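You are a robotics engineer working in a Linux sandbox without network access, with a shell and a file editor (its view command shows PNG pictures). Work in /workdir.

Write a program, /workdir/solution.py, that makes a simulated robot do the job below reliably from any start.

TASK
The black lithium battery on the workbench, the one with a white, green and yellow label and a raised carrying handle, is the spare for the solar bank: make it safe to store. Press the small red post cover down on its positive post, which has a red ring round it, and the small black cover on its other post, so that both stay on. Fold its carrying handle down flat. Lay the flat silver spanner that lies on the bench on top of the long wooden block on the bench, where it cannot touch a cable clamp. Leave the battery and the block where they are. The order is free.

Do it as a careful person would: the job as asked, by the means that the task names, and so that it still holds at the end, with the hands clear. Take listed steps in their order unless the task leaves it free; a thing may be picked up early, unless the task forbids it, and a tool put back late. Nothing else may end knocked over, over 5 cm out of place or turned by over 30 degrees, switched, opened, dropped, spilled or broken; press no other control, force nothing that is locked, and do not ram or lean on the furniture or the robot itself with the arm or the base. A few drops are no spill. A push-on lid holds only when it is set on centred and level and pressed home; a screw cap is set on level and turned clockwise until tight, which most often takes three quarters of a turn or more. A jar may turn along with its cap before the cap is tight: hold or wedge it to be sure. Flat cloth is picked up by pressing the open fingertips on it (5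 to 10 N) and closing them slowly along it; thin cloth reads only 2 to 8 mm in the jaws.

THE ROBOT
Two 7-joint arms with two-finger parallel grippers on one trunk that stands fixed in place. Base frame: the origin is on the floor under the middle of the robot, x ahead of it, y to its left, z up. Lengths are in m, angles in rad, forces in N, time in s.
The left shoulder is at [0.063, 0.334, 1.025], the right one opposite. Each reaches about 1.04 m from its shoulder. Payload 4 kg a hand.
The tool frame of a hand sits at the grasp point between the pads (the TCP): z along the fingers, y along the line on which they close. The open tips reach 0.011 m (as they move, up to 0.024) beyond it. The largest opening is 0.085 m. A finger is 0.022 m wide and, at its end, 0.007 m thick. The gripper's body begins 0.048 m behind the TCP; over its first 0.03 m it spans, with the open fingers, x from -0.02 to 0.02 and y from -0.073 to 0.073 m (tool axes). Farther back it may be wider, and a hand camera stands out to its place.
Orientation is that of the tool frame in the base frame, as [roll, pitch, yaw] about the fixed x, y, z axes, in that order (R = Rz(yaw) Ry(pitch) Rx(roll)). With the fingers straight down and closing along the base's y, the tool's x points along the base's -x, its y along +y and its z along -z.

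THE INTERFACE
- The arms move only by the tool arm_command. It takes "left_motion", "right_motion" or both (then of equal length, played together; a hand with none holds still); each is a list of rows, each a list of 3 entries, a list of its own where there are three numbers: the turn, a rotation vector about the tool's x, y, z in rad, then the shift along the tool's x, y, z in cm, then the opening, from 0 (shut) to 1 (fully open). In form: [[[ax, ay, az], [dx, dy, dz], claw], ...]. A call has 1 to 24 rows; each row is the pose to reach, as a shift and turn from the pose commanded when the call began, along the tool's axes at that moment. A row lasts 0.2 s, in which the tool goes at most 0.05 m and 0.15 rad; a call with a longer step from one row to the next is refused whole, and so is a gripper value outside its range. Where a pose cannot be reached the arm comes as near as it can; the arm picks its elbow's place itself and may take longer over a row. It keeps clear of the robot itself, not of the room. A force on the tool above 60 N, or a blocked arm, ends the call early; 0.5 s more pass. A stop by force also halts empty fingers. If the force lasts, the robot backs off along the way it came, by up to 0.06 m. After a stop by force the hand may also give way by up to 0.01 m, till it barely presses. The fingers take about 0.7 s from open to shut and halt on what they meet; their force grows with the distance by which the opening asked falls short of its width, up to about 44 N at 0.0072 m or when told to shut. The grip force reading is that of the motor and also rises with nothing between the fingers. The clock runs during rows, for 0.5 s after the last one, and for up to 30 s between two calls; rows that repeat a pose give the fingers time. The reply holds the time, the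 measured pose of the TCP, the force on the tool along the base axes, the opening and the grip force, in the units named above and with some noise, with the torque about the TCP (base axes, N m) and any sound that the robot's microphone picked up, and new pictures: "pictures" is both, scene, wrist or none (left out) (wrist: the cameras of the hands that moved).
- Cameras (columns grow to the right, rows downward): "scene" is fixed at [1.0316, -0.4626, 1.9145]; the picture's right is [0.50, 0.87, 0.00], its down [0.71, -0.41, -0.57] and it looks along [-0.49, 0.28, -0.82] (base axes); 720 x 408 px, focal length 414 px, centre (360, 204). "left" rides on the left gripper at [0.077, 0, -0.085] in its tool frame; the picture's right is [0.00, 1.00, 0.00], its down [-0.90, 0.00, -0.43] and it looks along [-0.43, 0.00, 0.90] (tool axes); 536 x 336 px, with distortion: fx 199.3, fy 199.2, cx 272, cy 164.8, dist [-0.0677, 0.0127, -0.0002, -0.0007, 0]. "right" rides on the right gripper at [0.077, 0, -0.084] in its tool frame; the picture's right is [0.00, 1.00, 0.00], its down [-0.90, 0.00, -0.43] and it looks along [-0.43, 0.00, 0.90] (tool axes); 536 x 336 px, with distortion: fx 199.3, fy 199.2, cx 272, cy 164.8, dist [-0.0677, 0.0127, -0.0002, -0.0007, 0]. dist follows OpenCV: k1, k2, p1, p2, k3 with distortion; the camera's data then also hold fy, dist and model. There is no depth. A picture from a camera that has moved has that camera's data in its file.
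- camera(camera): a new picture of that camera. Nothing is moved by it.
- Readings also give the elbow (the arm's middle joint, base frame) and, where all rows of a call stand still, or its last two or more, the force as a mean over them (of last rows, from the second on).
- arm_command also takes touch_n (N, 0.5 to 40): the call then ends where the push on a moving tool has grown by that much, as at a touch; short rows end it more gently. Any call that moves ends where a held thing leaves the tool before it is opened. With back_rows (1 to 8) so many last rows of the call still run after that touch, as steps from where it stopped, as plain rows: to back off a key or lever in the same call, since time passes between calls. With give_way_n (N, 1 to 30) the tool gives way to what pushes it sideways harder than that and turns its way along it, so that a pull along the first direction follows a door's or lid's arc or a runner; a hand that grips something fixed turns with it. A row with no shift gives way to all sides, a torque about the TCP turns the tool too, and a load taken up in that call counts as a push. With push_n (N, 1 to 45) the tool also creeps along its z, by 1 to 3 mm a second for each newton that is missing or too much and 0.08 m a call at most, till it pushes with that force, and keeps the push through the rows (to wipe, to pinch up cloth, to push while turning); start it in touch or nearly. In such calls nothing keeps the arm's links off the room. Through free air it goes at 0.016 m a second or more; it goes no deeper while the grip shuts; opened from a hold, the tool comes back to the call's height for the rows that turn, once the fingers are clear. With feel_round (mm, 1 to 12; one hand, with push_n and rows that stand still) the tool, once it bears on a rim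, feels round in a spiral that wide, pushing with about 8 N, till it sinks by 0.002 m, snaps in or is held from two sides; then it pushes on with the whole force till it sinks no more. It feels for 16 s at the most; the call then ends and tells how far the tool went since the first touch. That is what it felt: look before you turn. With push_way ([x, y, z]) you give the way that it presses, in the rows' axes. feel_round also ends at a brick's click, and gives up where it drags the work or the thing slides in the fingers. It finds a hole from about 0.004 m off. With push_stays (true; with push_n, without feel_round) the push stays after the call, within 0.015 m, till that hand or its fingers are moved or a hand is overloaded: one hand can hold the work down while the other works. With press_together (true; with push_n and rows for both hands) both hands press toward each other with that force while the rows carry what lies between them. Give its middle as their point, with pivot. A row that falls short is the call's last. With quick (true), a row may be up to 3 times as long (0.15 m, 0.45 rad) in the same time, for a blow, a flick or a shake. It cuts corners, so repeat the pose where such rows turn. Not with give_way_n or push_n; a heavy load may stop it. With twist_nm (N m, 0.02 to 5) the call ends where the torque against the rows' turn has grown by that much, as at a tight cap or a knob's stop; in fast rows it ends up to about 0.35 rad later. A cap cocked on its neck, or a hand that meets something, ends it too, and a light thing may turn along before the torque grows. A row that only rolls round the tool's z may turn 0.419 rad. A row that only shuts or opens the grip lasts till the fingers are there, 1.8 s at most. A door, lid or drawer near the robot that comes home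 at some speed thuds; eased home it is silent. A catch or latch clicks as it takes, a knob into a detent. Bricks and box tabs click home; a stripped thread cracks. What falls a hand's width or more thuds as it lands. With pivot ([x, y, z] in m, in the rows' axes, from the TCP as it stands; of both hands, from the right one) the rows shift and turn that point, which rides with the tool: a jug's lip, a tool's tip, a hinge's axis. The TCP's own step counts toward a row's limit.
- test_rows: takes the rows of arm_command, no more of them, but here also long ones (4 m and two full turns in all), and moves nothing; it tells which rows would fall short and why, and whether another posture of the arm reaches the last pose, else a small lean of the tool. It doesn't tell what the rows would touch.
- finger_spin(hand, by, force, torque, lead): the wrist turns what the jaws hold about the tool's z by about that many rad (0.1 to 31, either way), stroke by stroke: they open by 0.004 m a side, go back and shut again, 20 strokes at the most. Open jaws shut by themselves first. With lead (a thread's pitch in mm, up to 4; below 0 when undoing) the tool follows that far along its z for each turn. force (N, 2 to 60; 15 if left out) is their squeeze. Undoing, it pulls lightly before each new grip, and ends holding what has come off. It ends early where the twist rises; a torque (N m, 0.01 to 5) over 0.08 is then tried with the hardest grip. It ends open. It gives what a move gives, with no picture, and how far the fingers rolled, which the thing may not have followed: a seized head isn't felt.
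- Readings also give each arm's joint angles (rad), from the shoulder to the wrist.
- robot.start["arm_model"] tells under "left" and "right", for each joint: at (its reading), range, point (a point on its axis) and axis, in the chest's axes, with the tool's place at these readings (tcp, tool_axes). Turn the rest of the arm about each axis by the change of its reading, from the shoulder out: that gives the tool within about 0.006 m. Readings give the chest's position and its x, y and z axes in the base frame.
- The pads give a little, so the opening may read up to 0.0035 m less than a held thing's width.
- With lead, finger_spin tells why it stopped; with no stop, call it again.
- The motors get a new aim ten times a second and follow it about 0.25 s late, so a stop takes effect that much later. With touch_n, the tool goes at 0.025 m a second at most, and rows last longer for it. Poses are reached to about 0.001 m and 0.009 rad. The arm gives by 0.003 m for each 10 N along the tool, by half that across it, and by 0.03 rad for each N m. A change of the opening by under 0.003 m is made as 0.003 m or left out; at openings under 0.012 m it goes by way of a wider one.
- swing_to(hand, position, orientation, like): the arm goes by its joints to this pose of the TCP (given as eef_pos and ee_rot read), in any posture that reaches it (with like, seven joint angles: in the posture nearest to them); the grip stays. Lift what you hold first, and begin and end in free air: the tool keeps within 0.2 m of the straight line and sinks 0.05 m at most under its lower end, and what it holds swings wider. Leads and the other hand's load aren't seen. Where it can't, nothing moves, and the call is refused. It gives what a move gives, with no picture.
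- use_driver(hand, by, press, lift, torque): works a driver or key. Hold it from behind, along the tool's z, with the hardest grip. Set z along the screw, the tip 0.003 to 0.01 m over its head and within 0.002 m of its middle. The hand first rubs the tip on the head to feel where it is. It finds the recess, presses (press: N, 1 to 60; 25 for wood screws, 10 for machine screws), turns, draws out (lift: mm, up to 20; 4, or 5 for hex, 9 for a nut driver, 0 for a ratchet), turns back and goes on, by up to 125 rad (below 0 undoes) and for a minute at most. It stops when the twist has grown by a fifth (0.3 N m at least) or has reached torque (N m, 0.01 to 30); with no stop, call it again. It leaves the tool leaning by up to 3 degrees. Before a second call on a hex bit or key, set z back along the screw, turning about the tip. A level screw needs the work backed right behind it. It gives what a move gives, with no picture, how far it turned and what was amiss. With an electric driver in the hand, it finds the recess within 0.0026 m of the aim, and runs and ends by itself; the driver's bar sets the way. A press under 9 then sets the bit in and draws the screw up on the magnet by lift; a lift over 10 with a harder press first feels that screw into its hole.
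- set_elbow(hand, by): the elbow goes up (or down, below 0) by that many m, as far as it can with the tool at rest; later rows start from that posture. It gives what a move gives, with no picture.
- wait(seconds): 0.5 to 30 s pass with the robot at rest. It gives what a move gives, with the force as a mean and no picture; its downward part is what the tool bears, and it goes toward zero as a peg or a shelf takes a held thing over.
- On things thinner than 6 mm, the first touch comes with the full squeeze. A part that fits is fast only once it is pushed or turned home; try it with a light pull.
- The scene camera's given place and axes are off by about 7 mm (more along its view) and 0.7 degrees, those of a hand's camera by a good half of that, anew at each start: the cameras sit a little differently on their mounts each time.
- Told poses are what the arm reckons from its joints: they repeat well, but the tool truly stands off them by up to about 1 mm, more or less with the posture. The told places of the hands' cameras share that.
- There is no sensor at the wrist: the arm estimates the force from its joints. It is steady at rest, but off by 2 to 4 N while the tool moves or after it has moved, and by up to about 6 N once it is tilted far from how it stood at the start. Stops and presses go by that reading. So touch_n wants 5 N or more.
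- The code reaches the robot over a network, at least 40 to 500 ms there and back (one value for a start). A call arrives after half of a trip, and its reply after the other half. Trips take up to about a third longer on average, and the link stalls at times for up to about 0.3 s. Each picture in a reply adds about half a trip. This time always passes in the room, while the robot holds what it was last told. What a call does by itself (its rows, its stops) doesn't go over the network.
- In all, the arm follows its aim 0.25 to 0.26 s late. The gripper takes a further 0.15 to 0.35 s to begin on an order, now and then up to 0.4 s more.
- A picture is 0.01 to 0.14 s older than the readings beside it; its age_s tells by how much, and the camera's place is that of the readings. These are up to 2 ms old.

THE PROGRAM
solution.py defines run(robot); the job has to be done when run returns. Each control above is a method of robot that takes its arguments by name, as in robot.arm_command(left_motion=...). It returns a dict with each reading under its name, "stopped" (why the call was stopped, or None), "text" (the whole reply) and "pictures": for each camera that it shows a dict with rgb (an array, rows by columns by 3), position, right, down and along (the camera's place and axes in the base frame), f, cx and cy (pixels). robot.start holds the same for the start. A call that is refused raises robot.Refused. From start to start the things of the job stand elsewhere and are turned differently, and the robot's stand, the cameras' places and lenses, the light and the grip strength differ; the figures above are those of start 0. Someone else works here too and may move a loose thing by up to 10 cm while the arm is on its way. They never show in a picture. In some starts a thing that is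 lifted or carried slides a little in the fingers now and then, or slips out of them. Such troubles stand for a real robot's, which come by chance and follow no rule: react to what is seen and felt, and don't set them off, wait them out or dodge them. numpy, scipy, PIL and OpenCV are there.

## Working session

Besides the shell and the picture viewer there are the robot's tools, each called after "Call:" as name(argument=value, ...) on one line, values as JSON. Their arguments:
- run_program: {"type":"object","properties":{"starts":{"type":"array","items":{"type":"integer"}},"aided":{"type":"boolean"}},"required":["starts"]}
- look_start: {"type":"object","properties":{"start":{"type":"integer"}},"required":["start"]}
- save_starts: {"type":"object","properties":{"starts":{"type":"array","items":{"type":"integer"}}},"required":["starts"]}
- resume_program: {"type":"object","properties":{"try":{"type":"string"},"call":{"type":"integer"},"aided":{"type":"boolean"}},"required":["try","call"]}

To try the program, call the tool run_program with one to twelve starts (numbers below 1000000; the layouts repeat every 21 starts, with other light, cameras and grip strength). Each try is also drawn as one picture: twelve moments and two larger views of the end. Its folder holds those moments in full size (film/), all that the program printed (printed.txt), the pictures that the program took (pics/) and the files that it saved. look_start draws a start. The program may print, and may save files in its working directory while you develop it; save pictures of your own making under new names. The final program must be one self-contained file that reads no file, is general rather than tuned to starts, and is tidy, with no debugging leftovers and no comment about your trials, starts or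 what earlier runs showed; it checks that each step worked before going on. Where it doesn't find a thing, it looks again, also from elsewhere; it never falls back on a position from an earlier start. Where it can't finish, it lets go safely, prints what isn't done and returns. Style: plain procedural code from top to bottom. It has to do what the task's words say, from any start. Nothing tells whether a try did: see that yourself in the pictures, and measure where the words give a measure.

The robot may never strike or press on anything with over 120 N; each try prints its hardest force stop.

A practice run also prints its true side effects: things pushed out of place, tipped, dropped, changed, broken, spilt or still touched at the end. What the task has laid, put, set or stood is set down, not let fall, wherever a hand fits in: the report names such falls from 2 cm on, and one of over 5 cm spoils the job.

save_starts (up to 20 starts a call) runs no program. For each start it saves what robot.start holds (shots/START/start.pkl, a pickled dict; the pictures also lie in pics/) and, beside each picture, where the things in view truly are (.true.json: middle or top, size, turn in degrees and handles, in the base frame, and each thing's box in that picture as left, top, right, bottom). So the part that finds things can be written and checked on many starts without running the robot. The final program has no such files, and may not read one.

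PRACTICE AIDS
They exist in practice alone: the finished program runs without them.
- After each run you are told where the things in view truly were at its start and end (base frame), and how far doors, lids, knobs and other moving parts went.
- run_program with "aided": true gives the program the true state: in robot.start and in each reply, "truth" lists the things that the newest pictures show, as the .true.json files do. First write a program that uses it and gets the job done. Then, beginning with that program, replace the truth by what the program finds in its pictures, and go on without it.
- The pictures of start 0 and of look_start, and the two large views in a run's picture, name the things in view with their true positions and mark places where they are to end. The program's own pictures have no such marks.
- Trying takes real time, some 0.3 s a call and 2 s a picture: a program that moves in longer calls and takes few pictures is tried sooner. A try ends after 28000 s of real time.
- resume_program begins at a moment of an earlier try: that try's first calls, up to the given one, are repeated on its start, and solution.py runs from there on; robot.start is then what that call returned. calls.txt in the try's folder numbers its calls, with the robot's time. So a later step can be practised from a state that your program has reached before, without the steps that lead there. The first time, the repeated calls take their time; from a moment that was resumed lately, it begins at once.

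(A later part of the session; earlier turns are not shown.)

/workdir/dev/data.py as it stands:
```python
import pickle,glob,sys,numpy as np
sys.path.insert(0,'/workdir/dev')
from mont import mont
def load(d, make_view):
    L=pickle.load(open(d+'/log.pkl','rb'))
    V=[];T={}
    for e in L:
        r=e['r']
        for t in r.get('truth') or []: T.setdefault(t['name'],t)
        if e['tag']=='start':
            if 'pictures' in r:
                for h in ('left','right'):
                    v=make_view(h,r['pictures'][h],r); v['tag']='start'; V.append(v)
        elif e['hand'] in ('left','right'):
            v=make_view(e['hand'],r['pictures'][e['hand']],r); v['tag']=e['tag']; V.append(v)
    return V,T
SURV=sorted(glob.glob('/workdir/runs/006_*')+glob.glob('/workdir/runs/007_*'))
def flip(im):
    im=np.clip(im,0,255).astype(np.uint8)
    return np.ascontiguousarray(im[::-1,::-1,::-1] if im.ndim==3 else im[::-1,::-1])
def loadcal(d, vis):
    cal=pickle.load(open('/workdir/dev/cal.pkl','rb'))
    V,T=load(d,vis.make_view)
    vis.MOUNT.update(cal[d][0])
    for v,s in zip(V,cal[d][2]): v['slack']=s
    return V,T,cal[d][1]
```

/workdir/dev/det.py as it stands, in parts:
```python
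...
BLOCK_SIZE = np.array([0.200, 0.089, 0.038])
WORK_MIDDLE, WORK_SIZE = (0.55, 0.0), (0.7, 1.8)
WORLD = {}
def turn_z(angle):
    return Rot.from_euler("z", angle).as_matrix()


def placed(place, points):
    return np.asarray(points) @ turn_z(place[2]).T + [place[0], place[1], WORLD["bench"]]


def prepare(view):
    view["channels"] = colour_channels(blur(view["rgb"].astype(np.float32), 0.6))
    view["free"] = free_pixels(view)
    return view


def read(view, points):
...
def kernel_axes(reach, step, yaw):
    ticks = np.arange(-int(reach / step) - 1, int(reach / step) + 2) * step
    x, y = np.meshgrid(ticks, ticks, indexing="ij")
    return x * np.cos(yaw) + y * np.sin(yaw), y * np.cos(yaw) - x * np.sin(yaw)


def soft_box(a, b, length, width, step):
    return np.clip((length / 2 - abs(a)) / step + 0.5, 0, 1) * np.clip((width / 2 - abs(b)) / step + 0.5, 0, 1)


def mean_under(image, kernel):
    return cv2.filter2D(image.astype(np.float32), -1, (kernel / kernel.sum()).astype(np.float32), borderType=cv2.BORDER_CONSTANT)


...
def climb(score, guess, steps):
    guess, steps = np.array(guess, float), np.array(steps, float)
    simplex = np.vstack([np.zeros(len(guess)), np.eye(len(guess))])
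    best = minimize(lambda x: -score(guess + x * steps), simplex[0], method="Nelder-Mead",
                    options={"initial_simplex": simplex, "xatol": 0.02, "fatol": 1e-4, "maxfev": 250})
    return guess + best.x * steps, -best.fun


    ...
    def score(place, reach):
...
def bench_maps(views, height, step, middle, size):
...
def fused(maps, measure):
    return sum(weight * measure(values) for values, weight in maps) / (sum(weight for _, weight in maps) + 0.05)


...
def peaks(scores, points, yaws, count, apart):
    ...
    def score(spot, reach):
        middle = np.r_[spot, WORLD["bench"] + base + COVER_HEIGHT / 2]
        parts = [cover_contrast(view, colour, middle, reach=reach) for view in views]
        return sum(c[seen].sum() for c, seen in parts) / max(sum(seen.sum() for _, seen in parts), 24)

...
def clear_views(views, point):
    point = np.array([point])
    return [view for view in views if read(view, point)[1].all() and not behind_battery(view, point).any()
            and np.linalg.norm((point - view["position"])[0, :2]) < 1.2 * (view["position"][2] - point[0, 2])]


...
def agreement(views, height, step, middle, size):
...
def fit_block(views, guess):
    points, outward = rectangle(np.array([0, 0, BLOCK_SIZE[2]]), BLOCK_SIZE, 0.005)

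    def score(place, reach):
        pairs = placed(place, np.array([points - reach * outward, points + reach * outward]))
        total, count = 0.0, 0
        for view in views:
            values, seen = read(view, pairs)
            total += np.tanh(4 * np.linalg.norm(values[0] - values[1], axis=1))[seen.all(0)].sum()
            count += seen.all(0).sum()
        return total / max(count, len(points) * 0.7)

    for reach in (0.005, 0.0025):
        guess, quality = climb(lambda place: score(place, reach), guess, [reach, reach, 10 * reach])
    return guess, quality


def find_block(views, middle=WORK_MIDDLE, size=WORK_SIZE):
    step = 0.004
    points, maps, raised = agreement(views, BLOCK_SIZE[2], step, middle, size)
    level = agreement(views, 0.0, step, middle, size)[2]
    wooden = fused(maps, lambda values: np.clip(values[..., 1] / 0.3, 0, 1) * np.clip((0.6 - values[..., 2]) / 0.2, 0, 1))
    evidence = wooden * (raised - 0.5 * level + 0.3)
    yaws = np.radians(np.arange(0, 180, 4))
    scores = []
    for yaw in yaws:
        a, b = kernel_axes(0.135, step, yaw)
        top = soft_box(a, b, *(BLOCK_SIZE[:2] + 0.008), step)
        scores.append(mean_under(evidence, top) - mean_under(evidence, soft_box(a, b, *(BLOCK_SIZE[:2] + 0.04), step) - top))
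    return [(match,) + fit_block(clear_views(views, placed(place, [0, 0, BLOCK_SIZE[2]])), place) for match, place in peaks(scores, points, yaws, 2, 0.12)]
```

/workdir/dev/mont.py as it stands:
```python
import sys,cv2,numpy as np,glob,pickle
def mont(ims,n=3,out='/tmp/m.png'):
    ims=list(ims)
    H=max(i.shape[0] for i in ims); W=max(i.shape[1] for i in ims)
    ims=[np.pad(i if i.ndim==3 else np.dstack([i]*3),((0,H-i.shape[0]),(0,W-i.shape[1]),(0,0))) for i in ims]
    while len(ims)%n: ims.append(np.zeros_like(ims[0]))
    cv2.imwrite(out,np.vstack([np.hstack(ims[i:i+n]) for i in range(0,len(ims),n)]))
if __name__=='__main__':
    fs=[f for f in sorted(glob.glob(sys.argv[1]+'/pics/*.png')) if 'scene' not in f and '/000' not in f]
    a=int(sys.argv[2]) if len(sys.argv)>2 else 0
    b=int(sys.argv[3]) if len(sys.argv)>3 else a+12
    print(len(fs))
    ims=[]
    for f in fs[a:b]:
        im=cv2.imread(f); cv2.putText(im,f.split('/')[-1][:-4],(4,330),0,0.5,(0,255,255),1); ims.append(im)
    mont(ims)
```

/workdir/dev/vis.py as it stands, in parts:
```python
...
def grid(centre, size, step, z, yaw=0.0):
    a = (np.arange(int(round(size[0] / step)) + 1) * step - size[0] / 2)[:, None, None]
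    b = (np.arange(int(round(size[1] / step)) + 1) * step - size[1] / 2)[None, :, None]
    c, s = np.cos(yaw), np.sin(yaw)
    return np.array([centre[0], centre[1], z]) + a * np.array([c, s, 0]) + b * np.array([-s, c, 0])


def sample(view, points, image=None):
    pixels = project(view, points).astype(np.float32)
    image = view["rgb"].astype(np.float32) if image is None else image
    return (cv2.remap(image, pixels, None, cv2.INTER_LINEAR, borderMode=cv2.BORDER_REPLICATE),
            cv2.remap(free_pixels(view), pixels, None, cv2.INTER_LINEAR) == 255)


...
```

```bash
cd /workdir && ls runs/008_start29 runs/008_start29/pics | head -70; cat runs/008_start29/printed.txt | head -80; python3 dev/mont.py runs/008_start29 10 22
```

```text
runs/008_start29:
calls.txt
film
film.png
log.pkl
pics
printed.txt
solution.py

runs/008_start29/pics:
000_left.json
000_left.png
000_right.json
000_right.png
000_scene.json
000_scene.png
005_left.json
005_left.png
007_left.json
007_left.png
010_left.json
010_left.png
012_left.json
012_left.png
015_left.json
015_left.png
017_right.json
017_right.png
020_right.json
020_right.png
022_right.json
022_right.png
025_right.json
025_right.png
027_right.json
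027_right.png
031_left.json
031_left.png
035_left.json
035_left.png
037_left.json
037_left.png
041_left.json
041_left.png
045_right.json
045_right.png
047_right.json
047_right.png
050_right.json
050_right.png
053_right.json
053_right.png
057_right.json
057_right.png
059_right.json
059_right.png
063_right.json
063_right.png
076_right.json
076_right.png
080_right.json
080_right.png
084_left.json
084_left.png
086_left.json
086_left.png
089_left.json
089_left.png
092_left.json
092_left.png
survey done
left [0.487  0.1356 1.14  ] err [0.9 1.9 0.5]
    left [0.4879, 0.1375, 1.1405] [0.5, 0.8, -0.1] 0.0 29.7 None []
left [0.487  0.1356 1.07  ] err [ 0.3 -1.2 -0.1]
    left [0.4873, 0.1344, 1.0699] [-1.4, 1.1, 0.4] 0.0 29.5 None []
left [0.527  0.1384 1.07  ] err [-0.3  0.6 -0.7]
    left [0.5267, 0.139, 1.0693] [-0.6, 0.1, -0.4] 0.0 30.4 None []
[{'name': 'handle of battery zero four two one', 'centre': [0.538, 0.139, 1.052], 'handles': [[0.544, 0.14, 1.062]], 'moves': 'turns', 'axis': [0.08, -1.0, 0.0], 'pivot': [0.519, 0.138, 1.016], 'now': 61.5, 'shut_open': [0.0, 92.0]}]
left [0.5688 0.1413 1.07  ] err [-0.1 -0.4 -0.3]
    left [0.5687, 0.1409, 1.0697] [-0.6, 1.3, -2.9] 0.0 29.3 None []
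[25.0]
left [0.5688 0.1413 1.039 ] err [0.1 0.3 7.1]
    left [0.5689, 0.1416, 1.0461] [-0.1, 0.9, -0.6] 0.0 28.0 stopped in row 11 (left hand): the force on the tool changed by as much as was asked; the commanded pose now lies on the row's line, as far along as the tool got ["stopped in row 11 (left hand): the force on the tool changed by as much as was asked; the commanded pose now lies on the row's line, as far along as the tool got"]
left [0.5369 0.1391 1.14  ] err [-0.1 -1.  -0.3]
    left [0.5368, 0.1381, 1.1397] [-0.9, 0.6, 0.2] 0.0853 0.0 None []
[-0.0]
left [0.4  0.55 1.21] err [ 0.3  1.  -1.1]
    left [0.4003, 0.551, 1.2089] [-1.7, 1.8, -0.4] 0.0853 0.0 None []
right [ 0.54 -0.12  1.08] err [0.1 0.2 0.1]
    right [0.5401, -0.1198, 1.0801] [0.4, 0.9, 0.4] 0.0512 0.1 None []
right [ 0.54 -0.12  0.93] err [ 0.5  0.5 -0.2]
    right [0.5405, -0.1195, 0.9298] [1.0, -1.3, -0.4] 0.0512 0.0 None []
right [ 0.54  -0.12   0.875] err [-0.3 -0.8  0. ]
    right [0.5397, -0.1208, 0.875] [-0.1, -0.8, -0.8] 0.0512 0.0 None []
right [ 0.54  -0.12   0.846] err [-0.6 -0.3 -0.4]
    right [0.5394, -0.1203, 0.8456] [0.2, -0.3, -0.9] 0.0512 0.1 None []
right [ 0.54  -0.12   0.846] err [ 1.   0.5 -0.2]
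    right [0.541, -0.1195, 0.8458] [1.0, -0.3, 0.0] 0.0257 37.6 None []
right [ 0.54 -0.12  1.08] err [ 0.1 -0.5  1.1]
    right [0.5401, -0.1205, 1.0811] [1.6, -0.3, -1.1] 0.0257 37.7 None []
right [0.4301 0.0044 1.083 ] err [-1.  -0.  -0.5]
    right [0.4291, 0.0044, 1.0825] [0.6, -1.0, -0.1] 0.0257 37.6 None []
right [0.4251 0.0044 1.053 ] err [ 0.4 -0.2  1.3]
    right [0.4255, 0.0042, 1.0543] [-1.1, -0.2, -0.6] 0.0257 37.6 None []
right [0.4601 0.0044 1.046 ] err [ 0.8 -0.2 -1.2]
    right [0.4609, 0.0042, 1.0448] [0.2, 0.5, -1.1] 0.0257 37.8 None []
right [0.4601 0.0044 1.046 ] err [-0.4  0.2  1.4]
    right [0.4597, 0.0046, 1.0474] [0.2, -0.4, -1.1] 0.0257 37.7 None []
[{'name': 'red post cover', 'centre': [0.46, 0.005, 1.034], 'size': [0.026, 0.026, 0.024], 'yaw': 0.0, 'tilt': 1, 'foot_top_z': [1.021, 1.046]}, {'name': 'black post cover', 'centre': [0.53, 0.45, 0.832], 'size': [0.026, 0.026, 0.024], 'yaw': -90.0, 'tilt': 0, 'foot_top_z': [0.82, 0.844]}]
    right [0.4597, 0.0049, 1.0426] [0.4, -1.2, -0.3] 0.0257 37.4 None []
    right [0.4597, 0.0048, 1.0395] [0.3, -1.2, 0.9] 0.0257 37.6 None []
    right [0.4596, 0.0048, 1.0395] [-0.4, -1.7, 6.3] 0.0257 38.0 None []
    right [0.4595, 0.0048, 1.0394] [-1.0, -2.3, 12.0] 0.0257 37.9 None []
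    right [0.4595, 0.0049, 1.0383] [-1.9, -2.9, 17.1] 0.0257 38.4 None []
    right [0.4605, 0.0038, 1.0222] [2.9, -1.4, -1.8] 0.0257 37.7 None []
    right [0.4606, 0.0037, 1.0215] [2.0, -1.7, 3.3] 0.0257 37.5 None []
    right [0.4604, 0.0041, 1.0208] [1.4, -2.6, 8.2] 0.0257 37.6 None []
    right [0.4601, 0.0039, 1.0197] [0.3, -3.9, 12.7] 0.0257 38.1 None ['heard: snap']
    right [0.4601, 0.004, 1.0196] [0.4, -4.0, 18.9] 0.0257 38.4 None []
[{'name': 'red post cover', 'centre': [0.461, 0.004, 1.008], 'size': [0.026, 0.026, 0.024], 'yaw': -4.0, 'tilt': 3, 'foot_top_z': [0.995, 1.021]}, {'name': 'black post cover', 'centre': [0.53, 0.45, 0.832], 'size': [0.026, 0.026, 0.024], 'yaw': -90.0, 'tilt': 0, 'foot_top_z': [0.82, 0.844]}]
    right [0.4592, 0.0045, 1.0147] [1.4, 0.0, -1.4] 0.0387 0.0 None []
right [0.4601 0.0044 1.073 ] err [-0.  -0.3  0.2]
    right [0.4601, 0.0041, 1.0732] [2.0, 0.4, -0.9] 0.0387 0.0 None []
[{'name': 'red post cover', 'centre': [0.461, 0.004, 1.008], 'size': [0.026, 0.026, 0.024], 'yaw': -4.0, 'tilt': 0, 'foot_top_z': [0.996, 1.02]}, {'name': 'black post cover', 'centre': [0.53, 0.45, 0.832], 'size': [0.026, 0.026, 0.024], 'yaw': -90.0, 'tilt': 0, 'foot_top_z': [0.82, 0.844]}]
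right [ 0.4  -0.55  1.21] err [2.4 1.5 0. ]
    right [0.4024, -0.5485, 1.21] [1.2, -0.1, -0.2] 0.0849 0.0 None []
left [0.53 0.45 1.08] err [0.6 0.2 0.3]
    left [0.5306, 0.4502, 1.0803] [-2.3, 1.3, -0.9] 0.0512 0.0 None []
left [0.53 0.45 0.93] err [ 0.3 -0.1  0.9]
    left [0.5303, 0.4499, 0.9309] [-0.4, 0.1, 0.3] 0.0512 0.1 None []
left [0.53  0.45  0.875] err [-0.6 -0.1 -0.8]
    left [0.5294, 0.4499, 0.8742] [-1.2, 0.7, -0.6] 0.0512 0.1 None []
left [0.53  0.45  0.846] err [-0.1  0.1  0.2]
    left [0.5299, 0.4501, 0.8462] [-1.3, 0.0, 0.4] 0.0512 0.0 None []
left [0.53  0.45  0.846] err [ 0.2 -0.2 -0.3]
    left [0.5302, 0.4498, 0.8457] [-1.2, -0.1, -0.1] 0.0257 38.0 None []
left [0.53 0.45 1.08] err [-0.4 -0.5  0.9]
    left [0.5296, 0.4495, 1.0809] [0.8, 2.7, -1.0] 0.0257 38.0 None []
left [0.4121 0.2618 1.083 ] err [ 0.2  0.  -0.5]
    left [0.4123, 0.2618, 1.0825] [-2.9, 1.4, -0.4] 0.0257 38.2 None []
left [0.4071 0.2618 1.053 ] err [-0.   0.5  0.5]
    left [0.4071, 0.2623, 1.0535] [-2.2, -0.1, -0.7] 0.0257 37.6 None []
left [0.4421 0.2618 1.046 ] err [-0.2 -0.4 -0.9]
    left [0.4419, 0.2614, 1.0451] [-2.5, 1.9, -0.6] 0.0257 37.9 None []
left [0.4421 0.2618 1.046 ] err [0.4 0.3 1.2]
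    left [0.4425, 0.2621, 1.0472] [-1.5, 1.1, -0.9] 0.0257 38.0 None []
[{'name': 'black post cover', 'centre': [0.443, 0.262, 1.034], 'size': [0.026, 0.026, 0.024], 'yaw': 180.0, 'tilt': 0, 'foot_top_z': [1.021, 1.046]}, {'name': 'red post cover', 'centre': [0.461, 0.004, 1.008], 'size': [0.026, 0.026, 0.024], 'yaw': -4.0, 'tilt': 0, 'foot_top_z': [0.996, 1.02]}]
    left [0.4422, 0.262, 1.0429] [-1.3, 1.4, -0.1] 0.0257 37.3 None []
    left [0.4425, 0.2622, 1.0392] [-1.5, 1.3, 0.5] 0.0257 37.5 None []
    left [0.4425, 0.2616, 1.0355] [-1.1, 1.5, 1.1] 0.0257 37.6 None []
38
```

View /tmp/m.png

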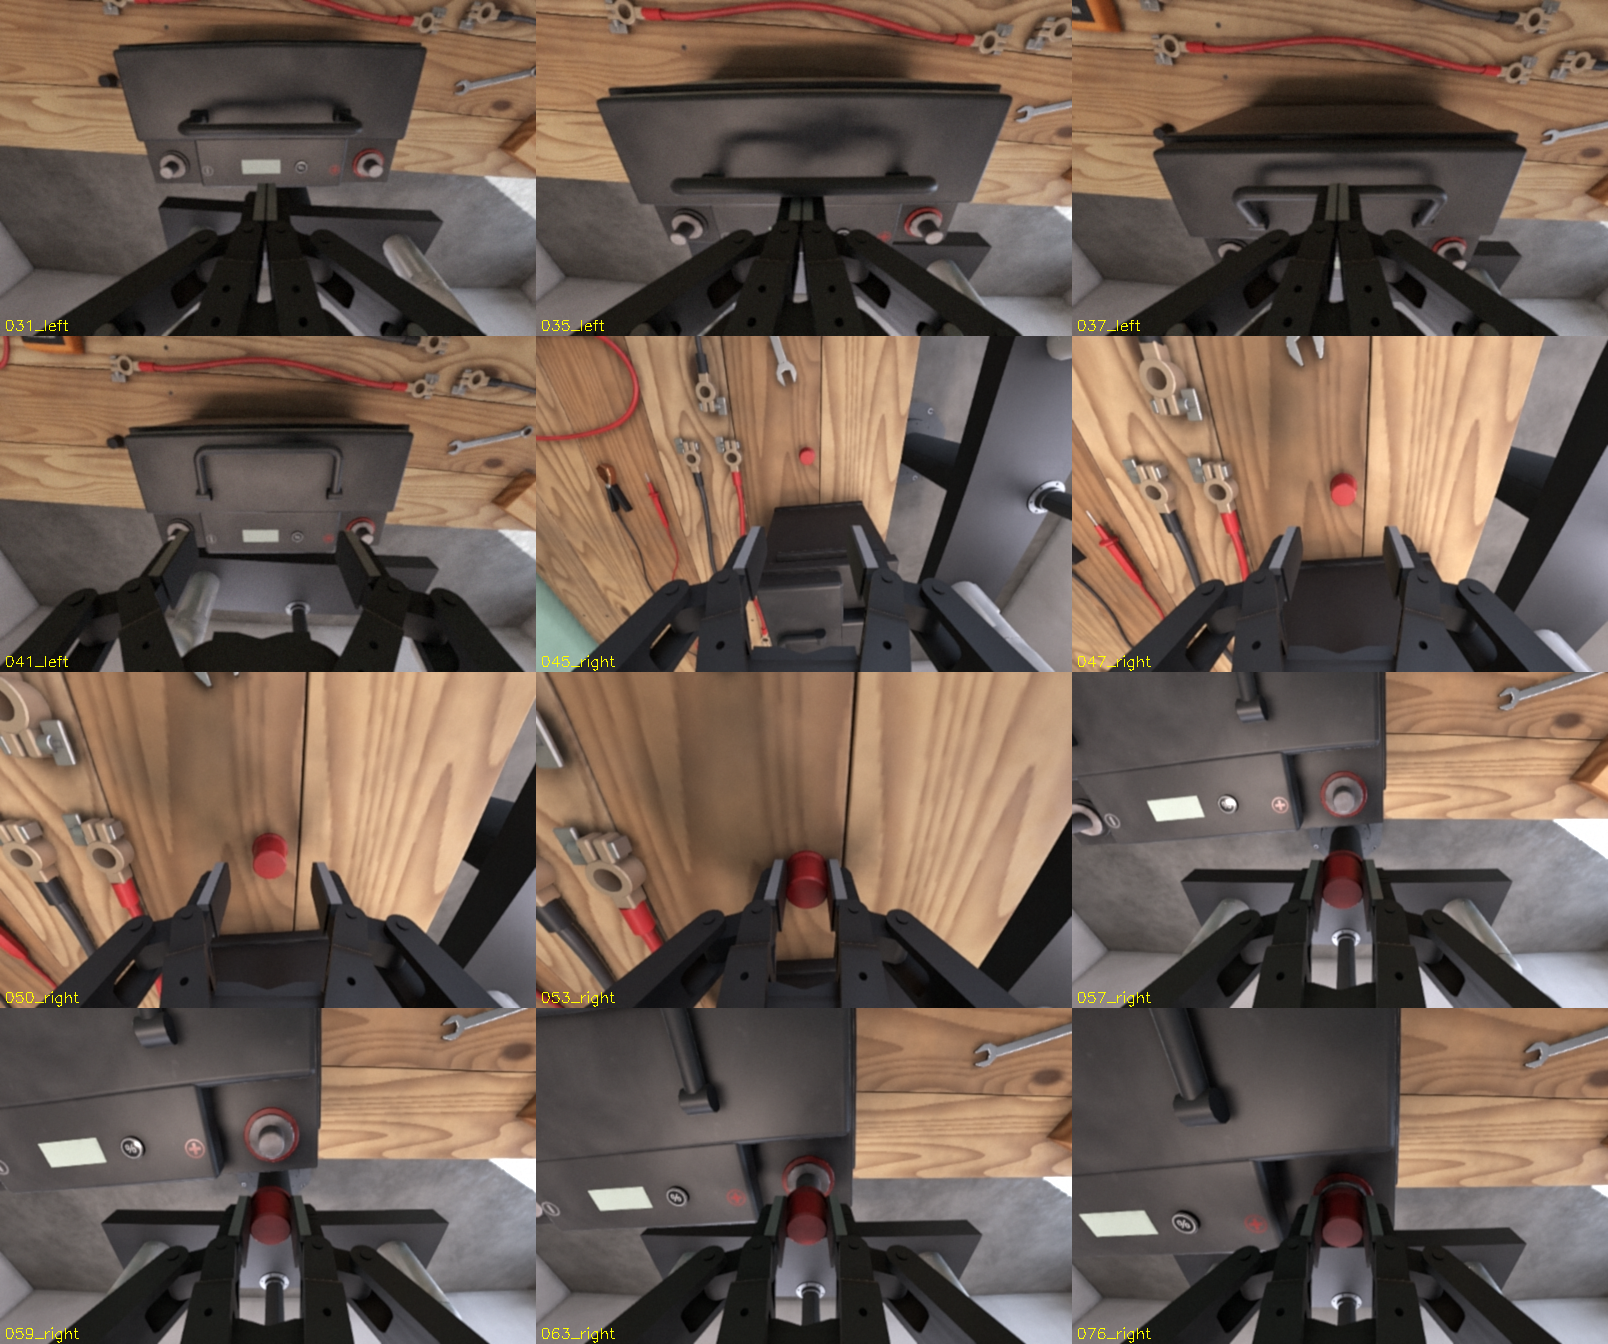

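View /workdir/start0/pics/000_scene.png

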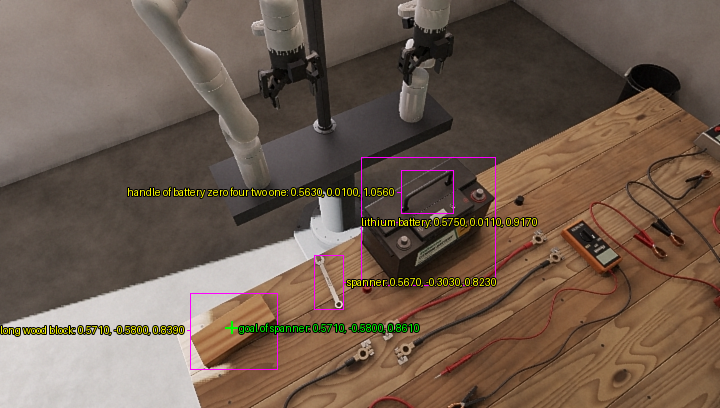

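```bash
cd /workdir/dev && python3 - <<'EOF'
import re
s=open('det.py').read()
i=s.index('def find_block(')
s=s[:i]+'''def edge_tensor(values):
    slopes = np.gradient(values * [1, 1.5, 1.5], axis=(0, 1))
    tensor = np.dstack([(slopes[i] * slopes[j]).sum(2) for i, j in ((0, 0), (0, 1), (1, 1))])
    return tensor / (tensor[..., :1] + tensor[..., 2:] + EPS ** 2)


def find_block(views, middle=WORK_MIDDLE, size=WORK_SIZE):
    step = 0.004
    points, maps, raised = agreement(views, BLOCK_SIZE[2], step, middle, size)
    level = agreement(views, 0.0, step, middle, size)[2]
    wooden = fused(maps, lambda values: np.clip(values[..., 1] / 0.3, 0, 1) * np.clip((0.6 - values[..., 2]) / 0.2, 0, 1))
    evidence = wooden * (raised - 0.5 * level + 0.3)
    edges = fused([(values, weight[..., None]) for values, weight in maps], edge_tensor)
    yaws = np.radians(np.arange(0, 180, 3))
    scores = []
    for yaw in yaws:
        a, b = kernel_axes(0.135, step, yaw)
        top = soft_box(a, b, *BLOCK_SIZE[:2], step)
        c, s = np.cos(yaw), np.sin(yaw)
        ends = mean_under(edges @ [c * c, 2 * c * s, s * s], soft_box(abs(a) - BLOCK_SIZE[0] / 2, b, step, 0.08, step))
        sides = mean_under(edges @ [s * s, -2 * c * s, c * c], soft_box(a, abs(b) - BLOCK_SIZE[1] / 2, 0.19, step, step))
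        inner = mean_under(edges[..., 0] + edges[..., 2], soft_box(a, b, *(BLOCK_SIZE[:2] - 0.02), step))
        scores.append(np.sqrt(np.maximum(ends * sides, 0)) - W2 * inner + W1 * (mean_under(evidence, top) - mean_under(evidence, soft_box(a, b, *(BLOCK_SIZE[:2] + 0.04), step) - top)))
    return [(match,) + fit_block(clear_views(views, placed(place, [0, 0, BLOCK_SIZE[2]])), place) for match, place in peaks(scores, points, yaws, 2, 0.12)]
EPS,W1,W2=0.08,0.7,0.5
'''
s=s.replace("for reach in (0.005, 0.0025):\n        guess, quality = climb(lambda place: score(place, reach), guess, [reach, reach, 10 * reach])","for reach in (0.0025,):\n        guess, quality = climb(lambda place: score(place, reach), guess, [reach, reach, 10 * reach])")
open('det.py','w').write(s)
EOF
cat > t7.py <<'EOF'
from data import *
import vis,time,det
from det import *
np.set_printoptions(precision=3,suppress=True,linewidth=200)
wrap=lambda a,p: (a+p/2)%p-p/2
for n,d in enumerate(SURV):
    V,T,z=loadcal(d,vis); WORLD['bench']=z
    for v in V: prepare(v)
    tb=T['lithium battery']; WORLD['battery']=np.r_[tb['centre'][:2],np.radians(tb['yaw'])]
    s=d[-2:]; t=time.time()
    f=find_block(V); ts=T['long wood block']
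    s+=' | bl %s %s %.0f '%(np.round(ts['centre'][:2],2),np.round((f[0][1][:2]-ts['centre'][:2])*1000),wrap(np.degrees(f[0][1][2])-ts['yaw'],180))+' '.join('%.2f,%.2f'%(x[0],x[2]) for x in f[:2])
    print(s,np.round(f[1][1],2),'%.0fs'%(time.time()-t))
EOF
python3 t7.py
```

```text
21 | bl [ 0.57 -0.58] [-1.  1.] -0 0.63,0.83 0.40,0.61 [0.83 0.48 1.6 ] 2s
22 | bl [ 0.57 -0.42] [-1.  1.] 0 0.78,0.83 0.44,0.57 [0.81 0.57 1.63] 2s
23 | bl [ 0.62 -0.33] [-1.  0.] 0 0.67,0.83 0.44,0.59 [0.76 0.58 1.58] 2s
24 | bl [ 0.57 -0.48] [-2.  1.] -0 0.56,0.80 0.46,0.60 [0.77 0.58 1.57] 2s
25 | bl [ 0.59 -0.53] [-2. -0.] -0 0.71,0.85 0.42,0.63 [0.76 0.58 1.59] 2s
26 | bl [ 0.63 -0.54] [-1.  2.] -0 0.82,0.84 0.43,0.59 [0.81 0.57 1.62] 2s
27 | bl [ 0.61 -0.62] [-0.  0.] 0 0.69,0.74 0.48,0.53 [0.88 0.41 0.01] 2s
28 | bl [ 0.46 -0.55] [-2.  1.] 0 0.77,0.77 0.46,0.60 [0.77 0.42 0.06] 2s
29 | bl [ 0.45 -0.51] [-1.  0.] 0 0.77,0.76 0.44,0.61 [0.72 0.57 1.57] 2s
30 | bl [ 0.56 -0.44] [-1. -0.] -0 0.70,0.79 0.53,0.63 [0.72 0.67 1.56] 2s
31 | bl [ 0.55 -0.53] [-2.  1.] 1 0.63,0.75 0.44,0.65 [0.72 0.48 1.56] 2s
32 | bl [ 0.54 -0.4 ] [-1.  0.] -1 0.68,0.72 0.42,0.64 [0.83 0.48 1.59] 2s
33 | bl [ 0.34 -0.65] [7. 6.] -3 0.73,0.61 0.45,0.41 [0.34 0.3  1.57] 2s
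34 | bl [ 0.55 -0.56] [10. -1.] -2 0.68,0.52 0.42,0.63 [0.76 0.48 1.58] 2s
35 | bl [ 0.48 -0.65] [-0.  3.] 0 0.72,0.77 0.45,0.68 [0.72 0.48 1.56] 2s
36 | bl [ 0.62 -0.54] [-1.  2.] -0 0.69,0.71 0.51,0.66 [0.76 0.52 1.59] 2s
37 | bl [ 0.6  -0.54] [-2.  2.] 0 0.72,0.81 0.47,0.61 [0.77 0.57 1.58] 2s
38 | bl [ 0.57 -0.29] [-2.  1.] -1 0.66,0.74 0.45,0.66 [ 0.79 -0.62  1.56] 2s
39 | bl [ 0.56 -0.36] [-0. -1.] -1 0.73,0.76 0.41,0.61 [0.82 0.57 1.62] 2s
40 | bl [ 0.51 -0.53] [1. 0.] -1 0.78,0.77 0.50,0.65 [0.72 0.57 1.56] 2s
41 | bl [ 0.51 -0.43] [-1. -1.] 0 0.82,0.78 0.46,0.63 [0.76 0.53 1.59] 2s
```

```bash
cd /workdir/dev && cat > t8.py <<'EOF'
from data import *
import vis,time,det
from det import *
ims=[]
for d in [SURV[12],SURV[13],SURV[3]]:
    V,T,z=loadcal(d,vis); WORLD['bench']=z
    for v in V: prepare(v)
    tb=T['lithium battery']; WORLD['battery']=np.r_[tb['centre'][:2],np.radians(tb['yaw'])]
    ts=T['long wood block']; print(ts)
    P=grid(ts['centre'][:2],(0.3,0.3),0.001,z+0.038)
    cv=clear_views(V,np.r_[ts['centre'][:2],z+0.038])
    row=[]
    for v in cv[:5]:
        im=sample(v,P)[0]; im=flip(im)
        row.append(im)
    while len(row)<5: row.append(np.zeros_like(row[0]))
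    ims+=row
mont(ims,5)
EOF
python3 t8.py
```

```text
{'name': 'long wood block', 'centre': [0.344, -0.653, 0.839], 'size': [0.2, 0.089, 0.038], 'yaw': -60.0, 'tilt': 0, 'foot_top_z': [0.82, 0.858]}
{'name': 'long wood block', 'centre': [0.547, -0.565, 0.839], 'size': [0.2, 0.089, 0.038], 'yaw': -96.0, 'tilt': 0, 'foot_top_z': [0.82, 0.858]}
{'name': 'long wood block', 'centre': [0.575, -0.482, 0.839], 'size': [0.2, 0.089, 0.038], 'yaw': 117.0, 'tilt': 0, 'foot_top_z': [0.82, 0.858]}
```

View /tmp/m.png

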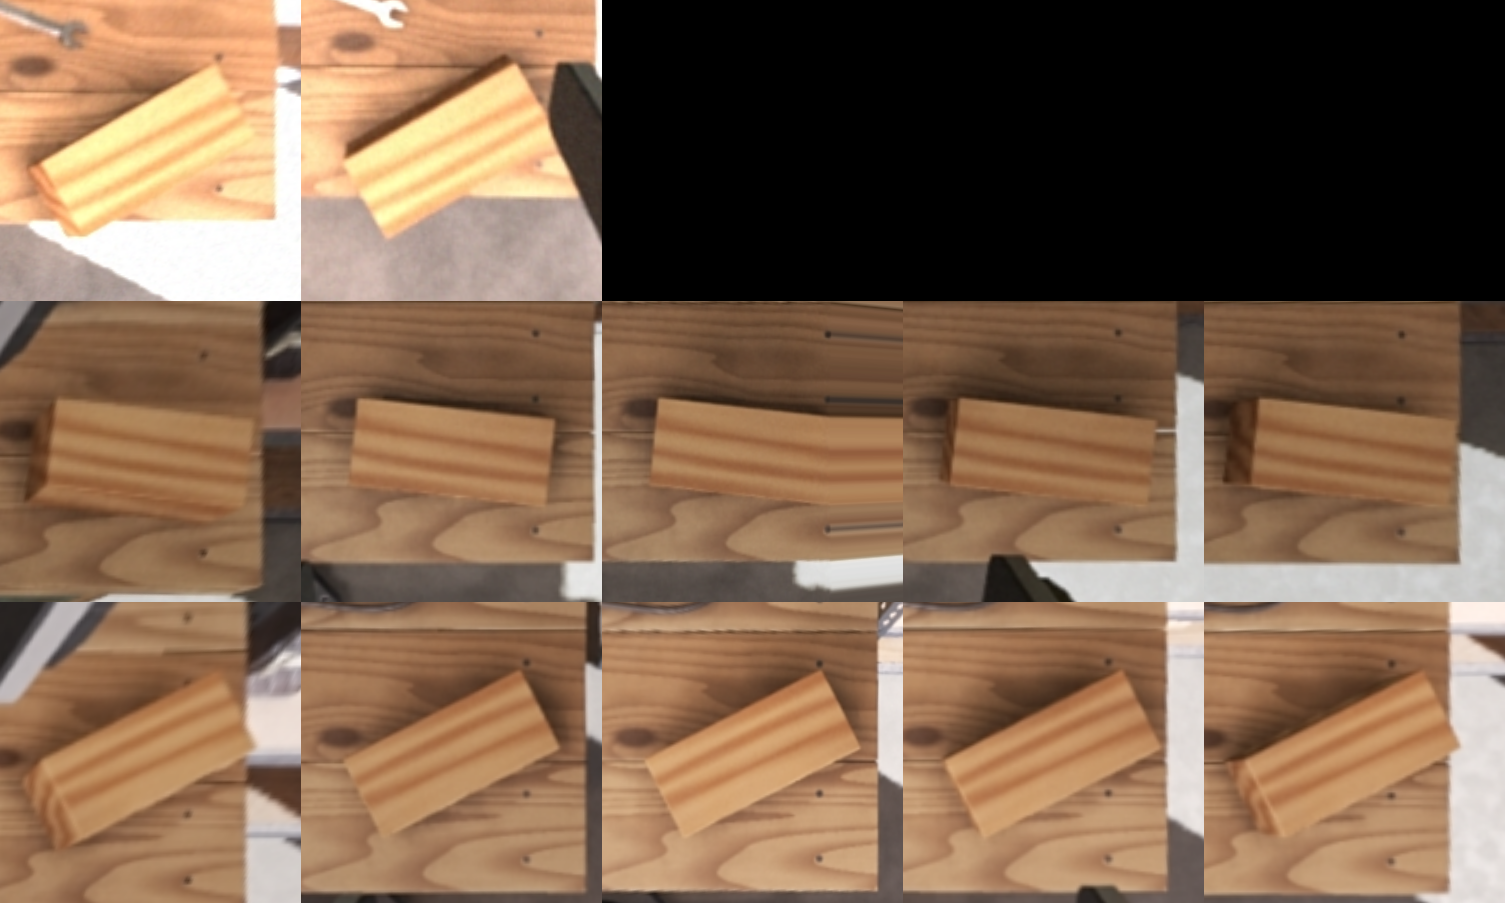

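```bash
cd /workdir && python3 dev/mont.py runs/008_start29 22 38; tail -45 runs/008_start29/printed.txt | cut -c1-200 | grep -v "^left\|^right"
```

```text
38
    left [0.4419, 0.2614, 1.0451] [-2.5, 1.9, -0.6] 0.0257 37.9 None []
    left [0.4425, 0.2621, 1.0472] [-1.5, 1.1, -0.9] 0.0257 38.0 None []
[{'name': 'black post cover', 'centre': [0.443, 0.262, 1.034], 'size': [0.026, 0.026, 0.024], 'yaw': 180.0, 'tilt': 0, 'foot_top_z': [1.021, 1.046]}, {'name': 'red post cover', 'centre': [0.461, 0.004
    left [0.4422, 0.262, 1.0429] [-1.3, 1.4, -0.1] 0.0257 37.3 None []
    left [0.4425, 0.2622, 1.0392] [-1.5, 1.3, 0.5] 0.0257 37.5 None []
    left [0.4425, 0.2616, 1.0355] [-1.1, 1.5, 1.1] 0.0257 37.6 None []
    left [0.4424, 0.262, 1.0309] [-1.1, 1.5, 0.4] 0.0257 37.6 None []
    left [0.4426, 0.2617, 1.0268] [-1.6, 0.5, 0.5] 0.0257 38.4 None []
    left [0.4414, 0.2612, 1.0233] [-3.9, 0.3, 1.3] 0.0257 38.1 None []
    left [0.4416, 0.2613, 1.0224] [-6.6, 0.8, 9.4] 0.0257 37.6 None []
    left [0.4415, 0.2613, 1.0222] [-6.3, 0.9, 14.9] 0.0257 37.5 None []
    left [0.4408, 0.2611, 1.0213] [-8.8, 2.2, 20.4] 0.0257 37.5 None ['heard: snap']
    left [0.4413, 0.2609, 1.0194] [-9.4, 2.7, 25.4] 0.026 37.8 None []
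[{'name': 'black post cover', 'centre': [0.441, 0.261, 1.008], 'size': [0.026, 0.026, 0.024], 'yaw': 180.0, 'tilt': 0, 'foot_top_z': [0.996, 1.02]}, {'name': 'red post cover', 'centre': [0.461, 0.004,
    left [0.4422, 0.2618, 1.015] [-1.3, 1.2, 1.5] 0.0387 0.0 None []
    left [0.4422, 0.2613, 1.0731] [-0.8, -1.0, -0.7] 0.0387 0.0 None []
[{'name': 'black post cover', 'centre': [0.441, 0.261, 1.008], 'size': [0.026, 0.026, 0.024], 'yaw': 180.0, 'tilt': 0, 'foot_top_z': [0.996, 1.02]}, {'name': 'red post cover', 'centre': [0.461, 0.004,
    left [0.3985, 0.5506, 1.211] [-2.7, -0.3, 0.0] 0.0853 0.0 None []
    right [0.5912, -0.3125, 1.0014] [0.9, 0.8, -0.5] 0.0418 0.1 None []
    right [0.5906, -0.3112, 0.8997] [1.5, 0.0, -0.9] 0.0341 0.0 None []
    right [0.5913, -0.311, 0.8551] [0.9, -0.5, -0.7] 0.0341 0.0 None []
    right [0.5917, -0.3108, 0.8436] [-0.3, -0.8, 0.9] 0.0341 0.0 stopped in row 7 (right hand): the force on the tool changed by as much as was asked; the commanded pose now lies on the row's line, as
    right [0.5918, -0.3107, 0.847] [0.1, -0.8, 0.5] 0.0341 0.0 None []
    right [0.5915, -0.3105, 0.8459] [0.3, -0.6, 1.0] 0.0127 38.0 None []
    right [0.591, -0.3111, 0.9508] [0.3, -0.1, -1.7] 0.0127 37.8 None []
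    right [0.4535, -0.5066, 0.95] [1.6, -0.6, -1.9] 0.0127 37.5 None []
    right [0.4543, -0.5068, 0.895] [0.0, -0.5, -1.1] 0.0127 38.2 None []
    right [0.4536, -0.5072, 0.8838] [0.8, -0.5, 0.0] 0.0127 37.8 stopped in row 7 (right hand): the force on the tool changed by as much as was asked; the commanded pose now lies on the row's line, as
    right [0.4536, -0.5072, 0.8838] [1.0, -0.6, -0.3] 0.0301 0.0 None []
    right [0.4543, -0.5065, 1.0001] [0.2, 0.3, -0.2] 0.0301 0.1 None []
```

View /tmp/m.png

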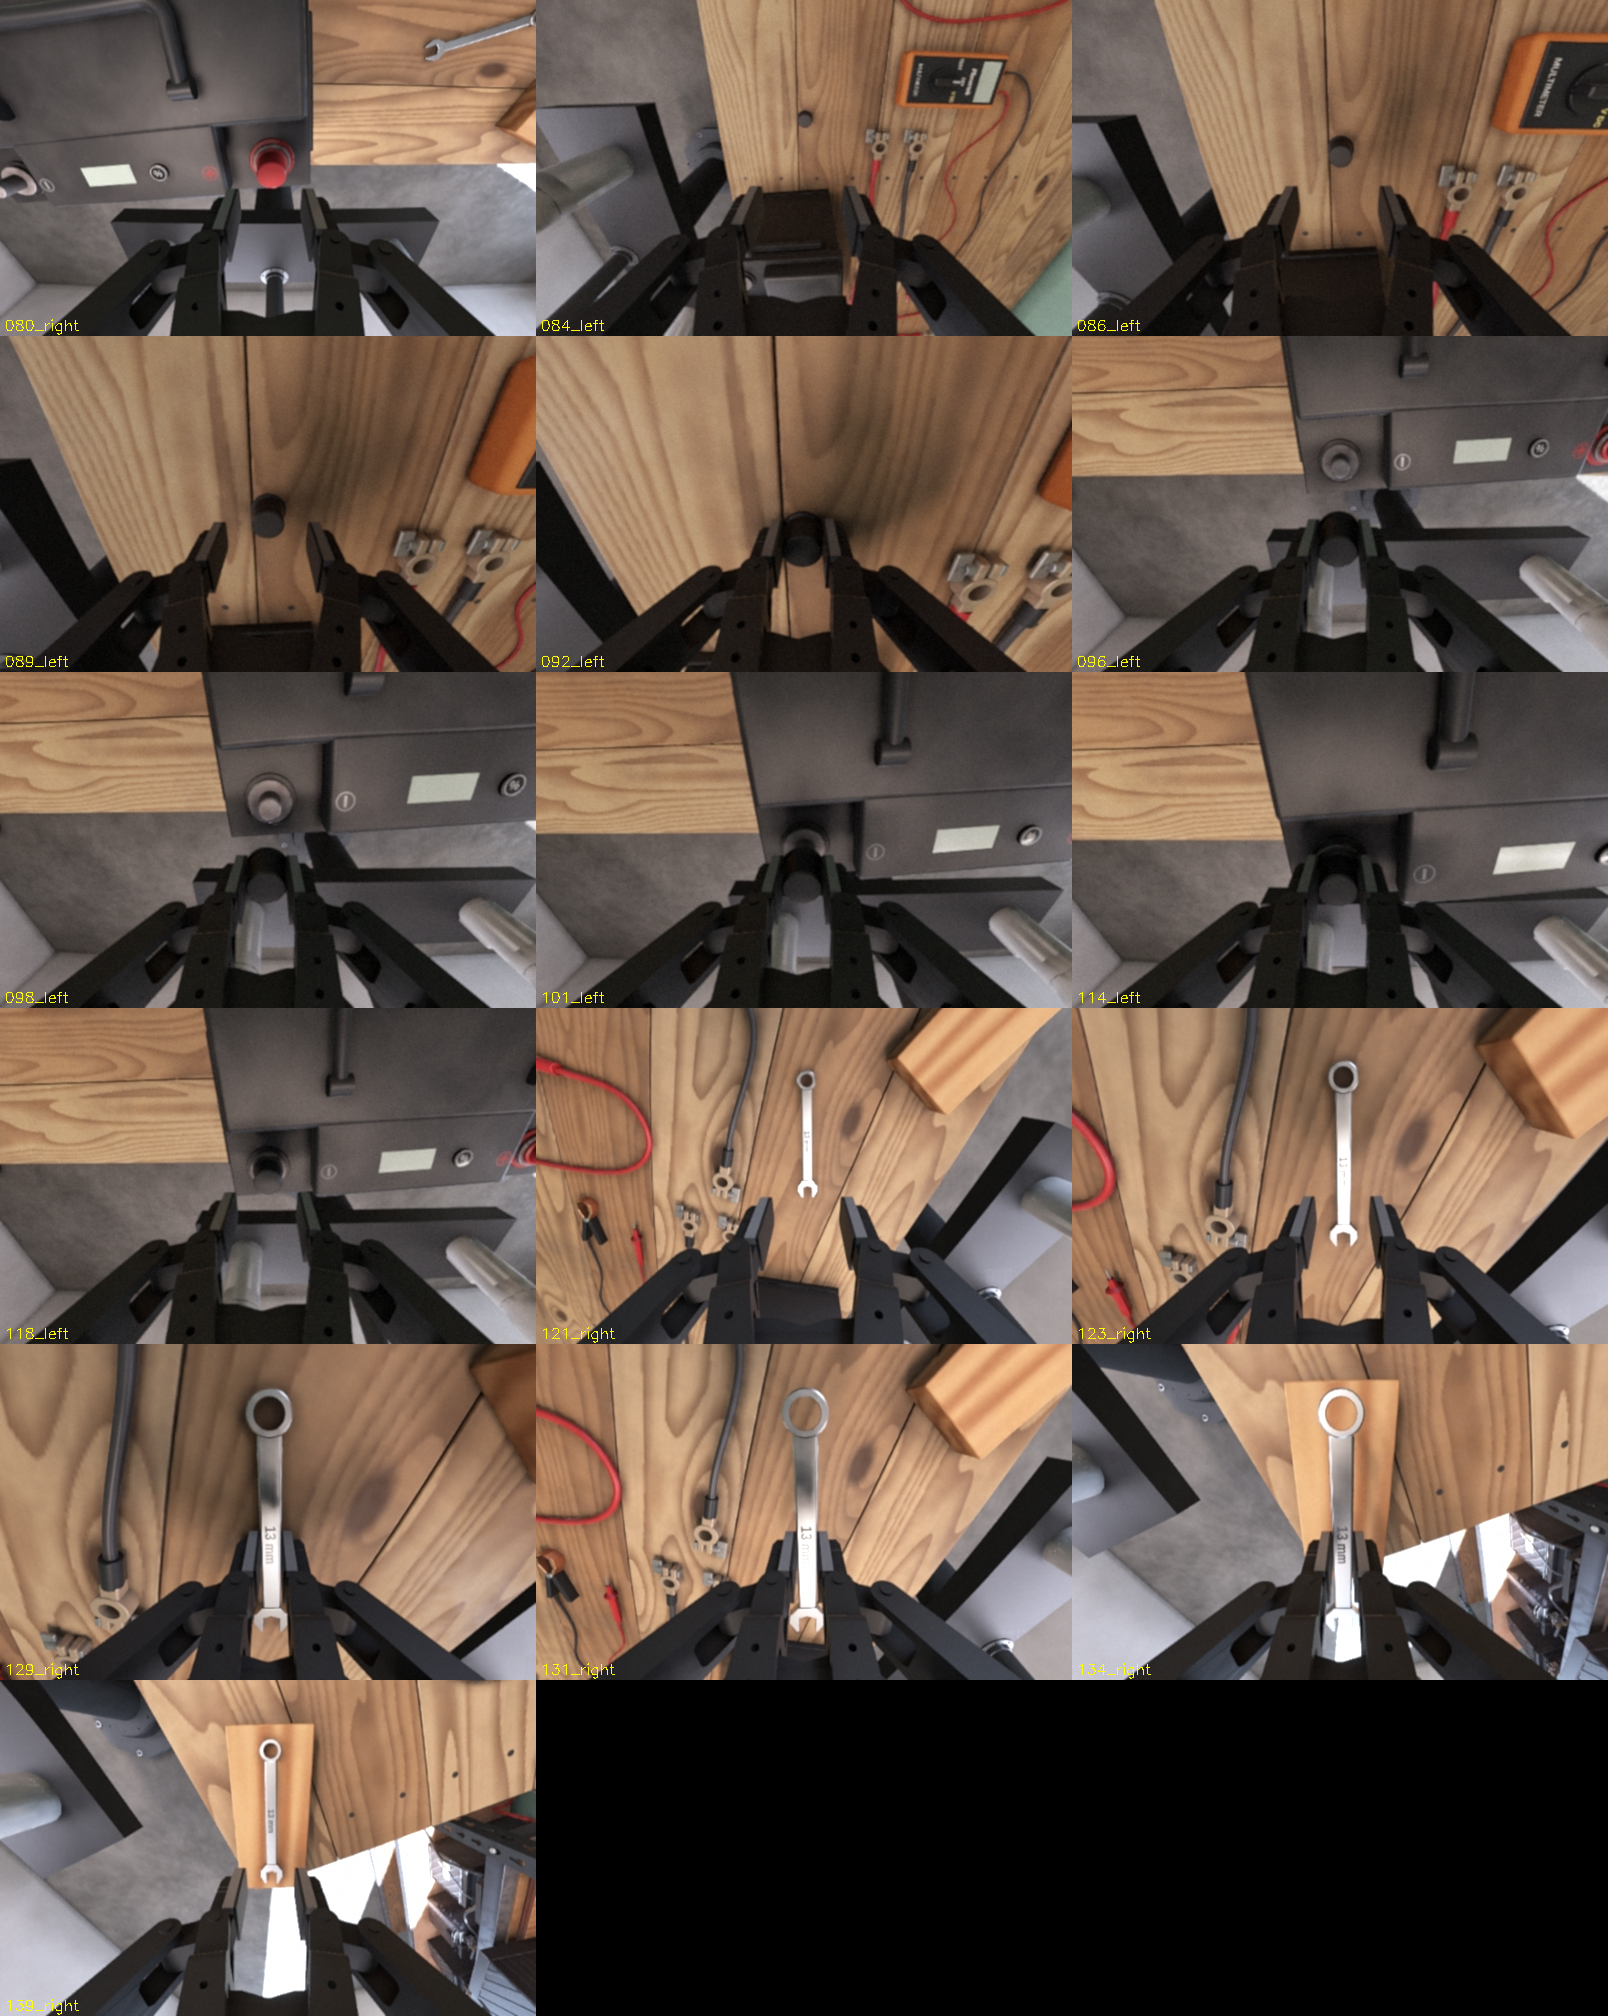

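```bash
cd /workdir/dev && cat > t9.py <<'EOF'
from data import *
import vis,time,det
from det import *
ims=[]
def dist_box(p,b):
    l=(np.r_[p[:2],0]-np.r_[b['centre'][:2],0])@turn_z(np.radians(b['yaw']))
    return np.linalg.norm(np.maximum(abs(l[:2])-np.array(b['size'][:2])/2,0))
for d in SURV:
    V,T,z=loadcal(d,vis); WORLD['bench']=z
    for v in V: prepare(v); v['channels']=v['rgb'].astype(np.float32)
    tb=T['lithium battery']; WORLD['battery']=np.r_[tb['centre'][:2],np.radians(tb['yaw'])]
    P,maps=bench_maps(V,0.005,0.0025,(0.58,0.0),(0.62,1.6))
    im=sum(w[...,None]**3*v for v,w in maps)/(sum(w**3 for v,w in maps)[...,None]+1e-6)
    im=flip(im); cv2.putText(im,d[-2:],(5,20),0,0.7,(0,255,255),2)
    ims.append(im)
    print(d[-2:],'bat',np.round(tb['centre'][:2],2),tb['yaw'],'sp',np.round(T['spanner']['centre'][:2],2),T['spanner']['yaw'],'%.3f'%dist_box(T['spanner']['centre'],tb), sorted(T.keys()) if d==SURV[0] else '')
mont(ims,3)
EOF
python3 t9.py
```

```text
21 bat [0.57 0.01] 4.0 sp [ 0.57 -0.3 ] 174.0 0.142 ['black inverter clamp', 'black post cover', 'gauge button of battery zero four two one', 'handle of battery zero four two one', 'left black link clamp', 'left red link clamp', 'lithium battery', 'long wood block', 'multimeter', 'multimeter dial', 'red post cover', 'right red link clamp', 'spanner', 'wing nut of the black inverter clamp', 'wing nut of the left black link clamp', 'wing nut of the left red link clamp', 'wing nut of the right red link clamp']
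22 bat [0.59 0.21] 178.0 sp [ 0.59 -0.2 ] 6.0 0.241 
23 bat [0.56 0.15] 180.0 sp [ 0.48 -0.12] -87.0 0.100 
24 bat [0.56 0.15] 180.0 sp [ 0.48 -0.2 ] 97.0 0.177 
25 bat [0.56 0.15] 180.0 sp [ 0.52 -0.14] -75.0 0.119 
26 bat [0.61 0.15] 180.0 sp [ 0.55 -0.19] 161.0 0.169 
27 bat [0.57 0.02] 174.0 sp [ 0.57 -0.32] -4.0 0.168 
28 bat [0.48 0.1 ] 178.0 sp [ 0.44 -0.33] 84.0 0.261 
29 bat [0.51 0.14] -176.0 sp [ 0.59 -0.31] 108.0 0.282 
30 bat [0.5  0.32] 166.0 sp [ 0.44 -0.13] 147.0 0.279 
31 bat [0.5 0.1] -176.0 sp [ 0.57 -0.37] -18.0 0.307 
32 bat [0.59 0.01] 161.0 sp [ 0.71 -0.31] -88.0 0.164 
33 bat [0.36 0.03] -180.0 sp [ 0.5  -0.53] -111.0 0.391 
34 bat [0.52 0.07] -170.0 sp [ 0.5  -0.24] -118.0 0.127 
35 bat [0.48 0.09] -157.0 sp [ 0.52 -0.47] 3.0 0.365 
36 bat [0.56 0.1 ] 180.0 sp [ 0.52 -0.28] -87.0 0.207 
37 bat [0.56 0.15] 180.0 sp [ 0.5  -0.21] -144.0 0.189 
38 bat [0.43 0.35] -11.0 sp [0.38 0.03] -96.0 0.150 
39 bat [0.59 0.16] 159.0 sp [ 0.67 -0.2 ] -174.0 0.180 
40 bat [0.49 0.19] -163.0 sp [ 0.54 -0.26] 158.0 0.278 
41 bat [0.56 0.1 ] 180.0 sp [ 0.56 -0.24] 9.0 0.171 
```

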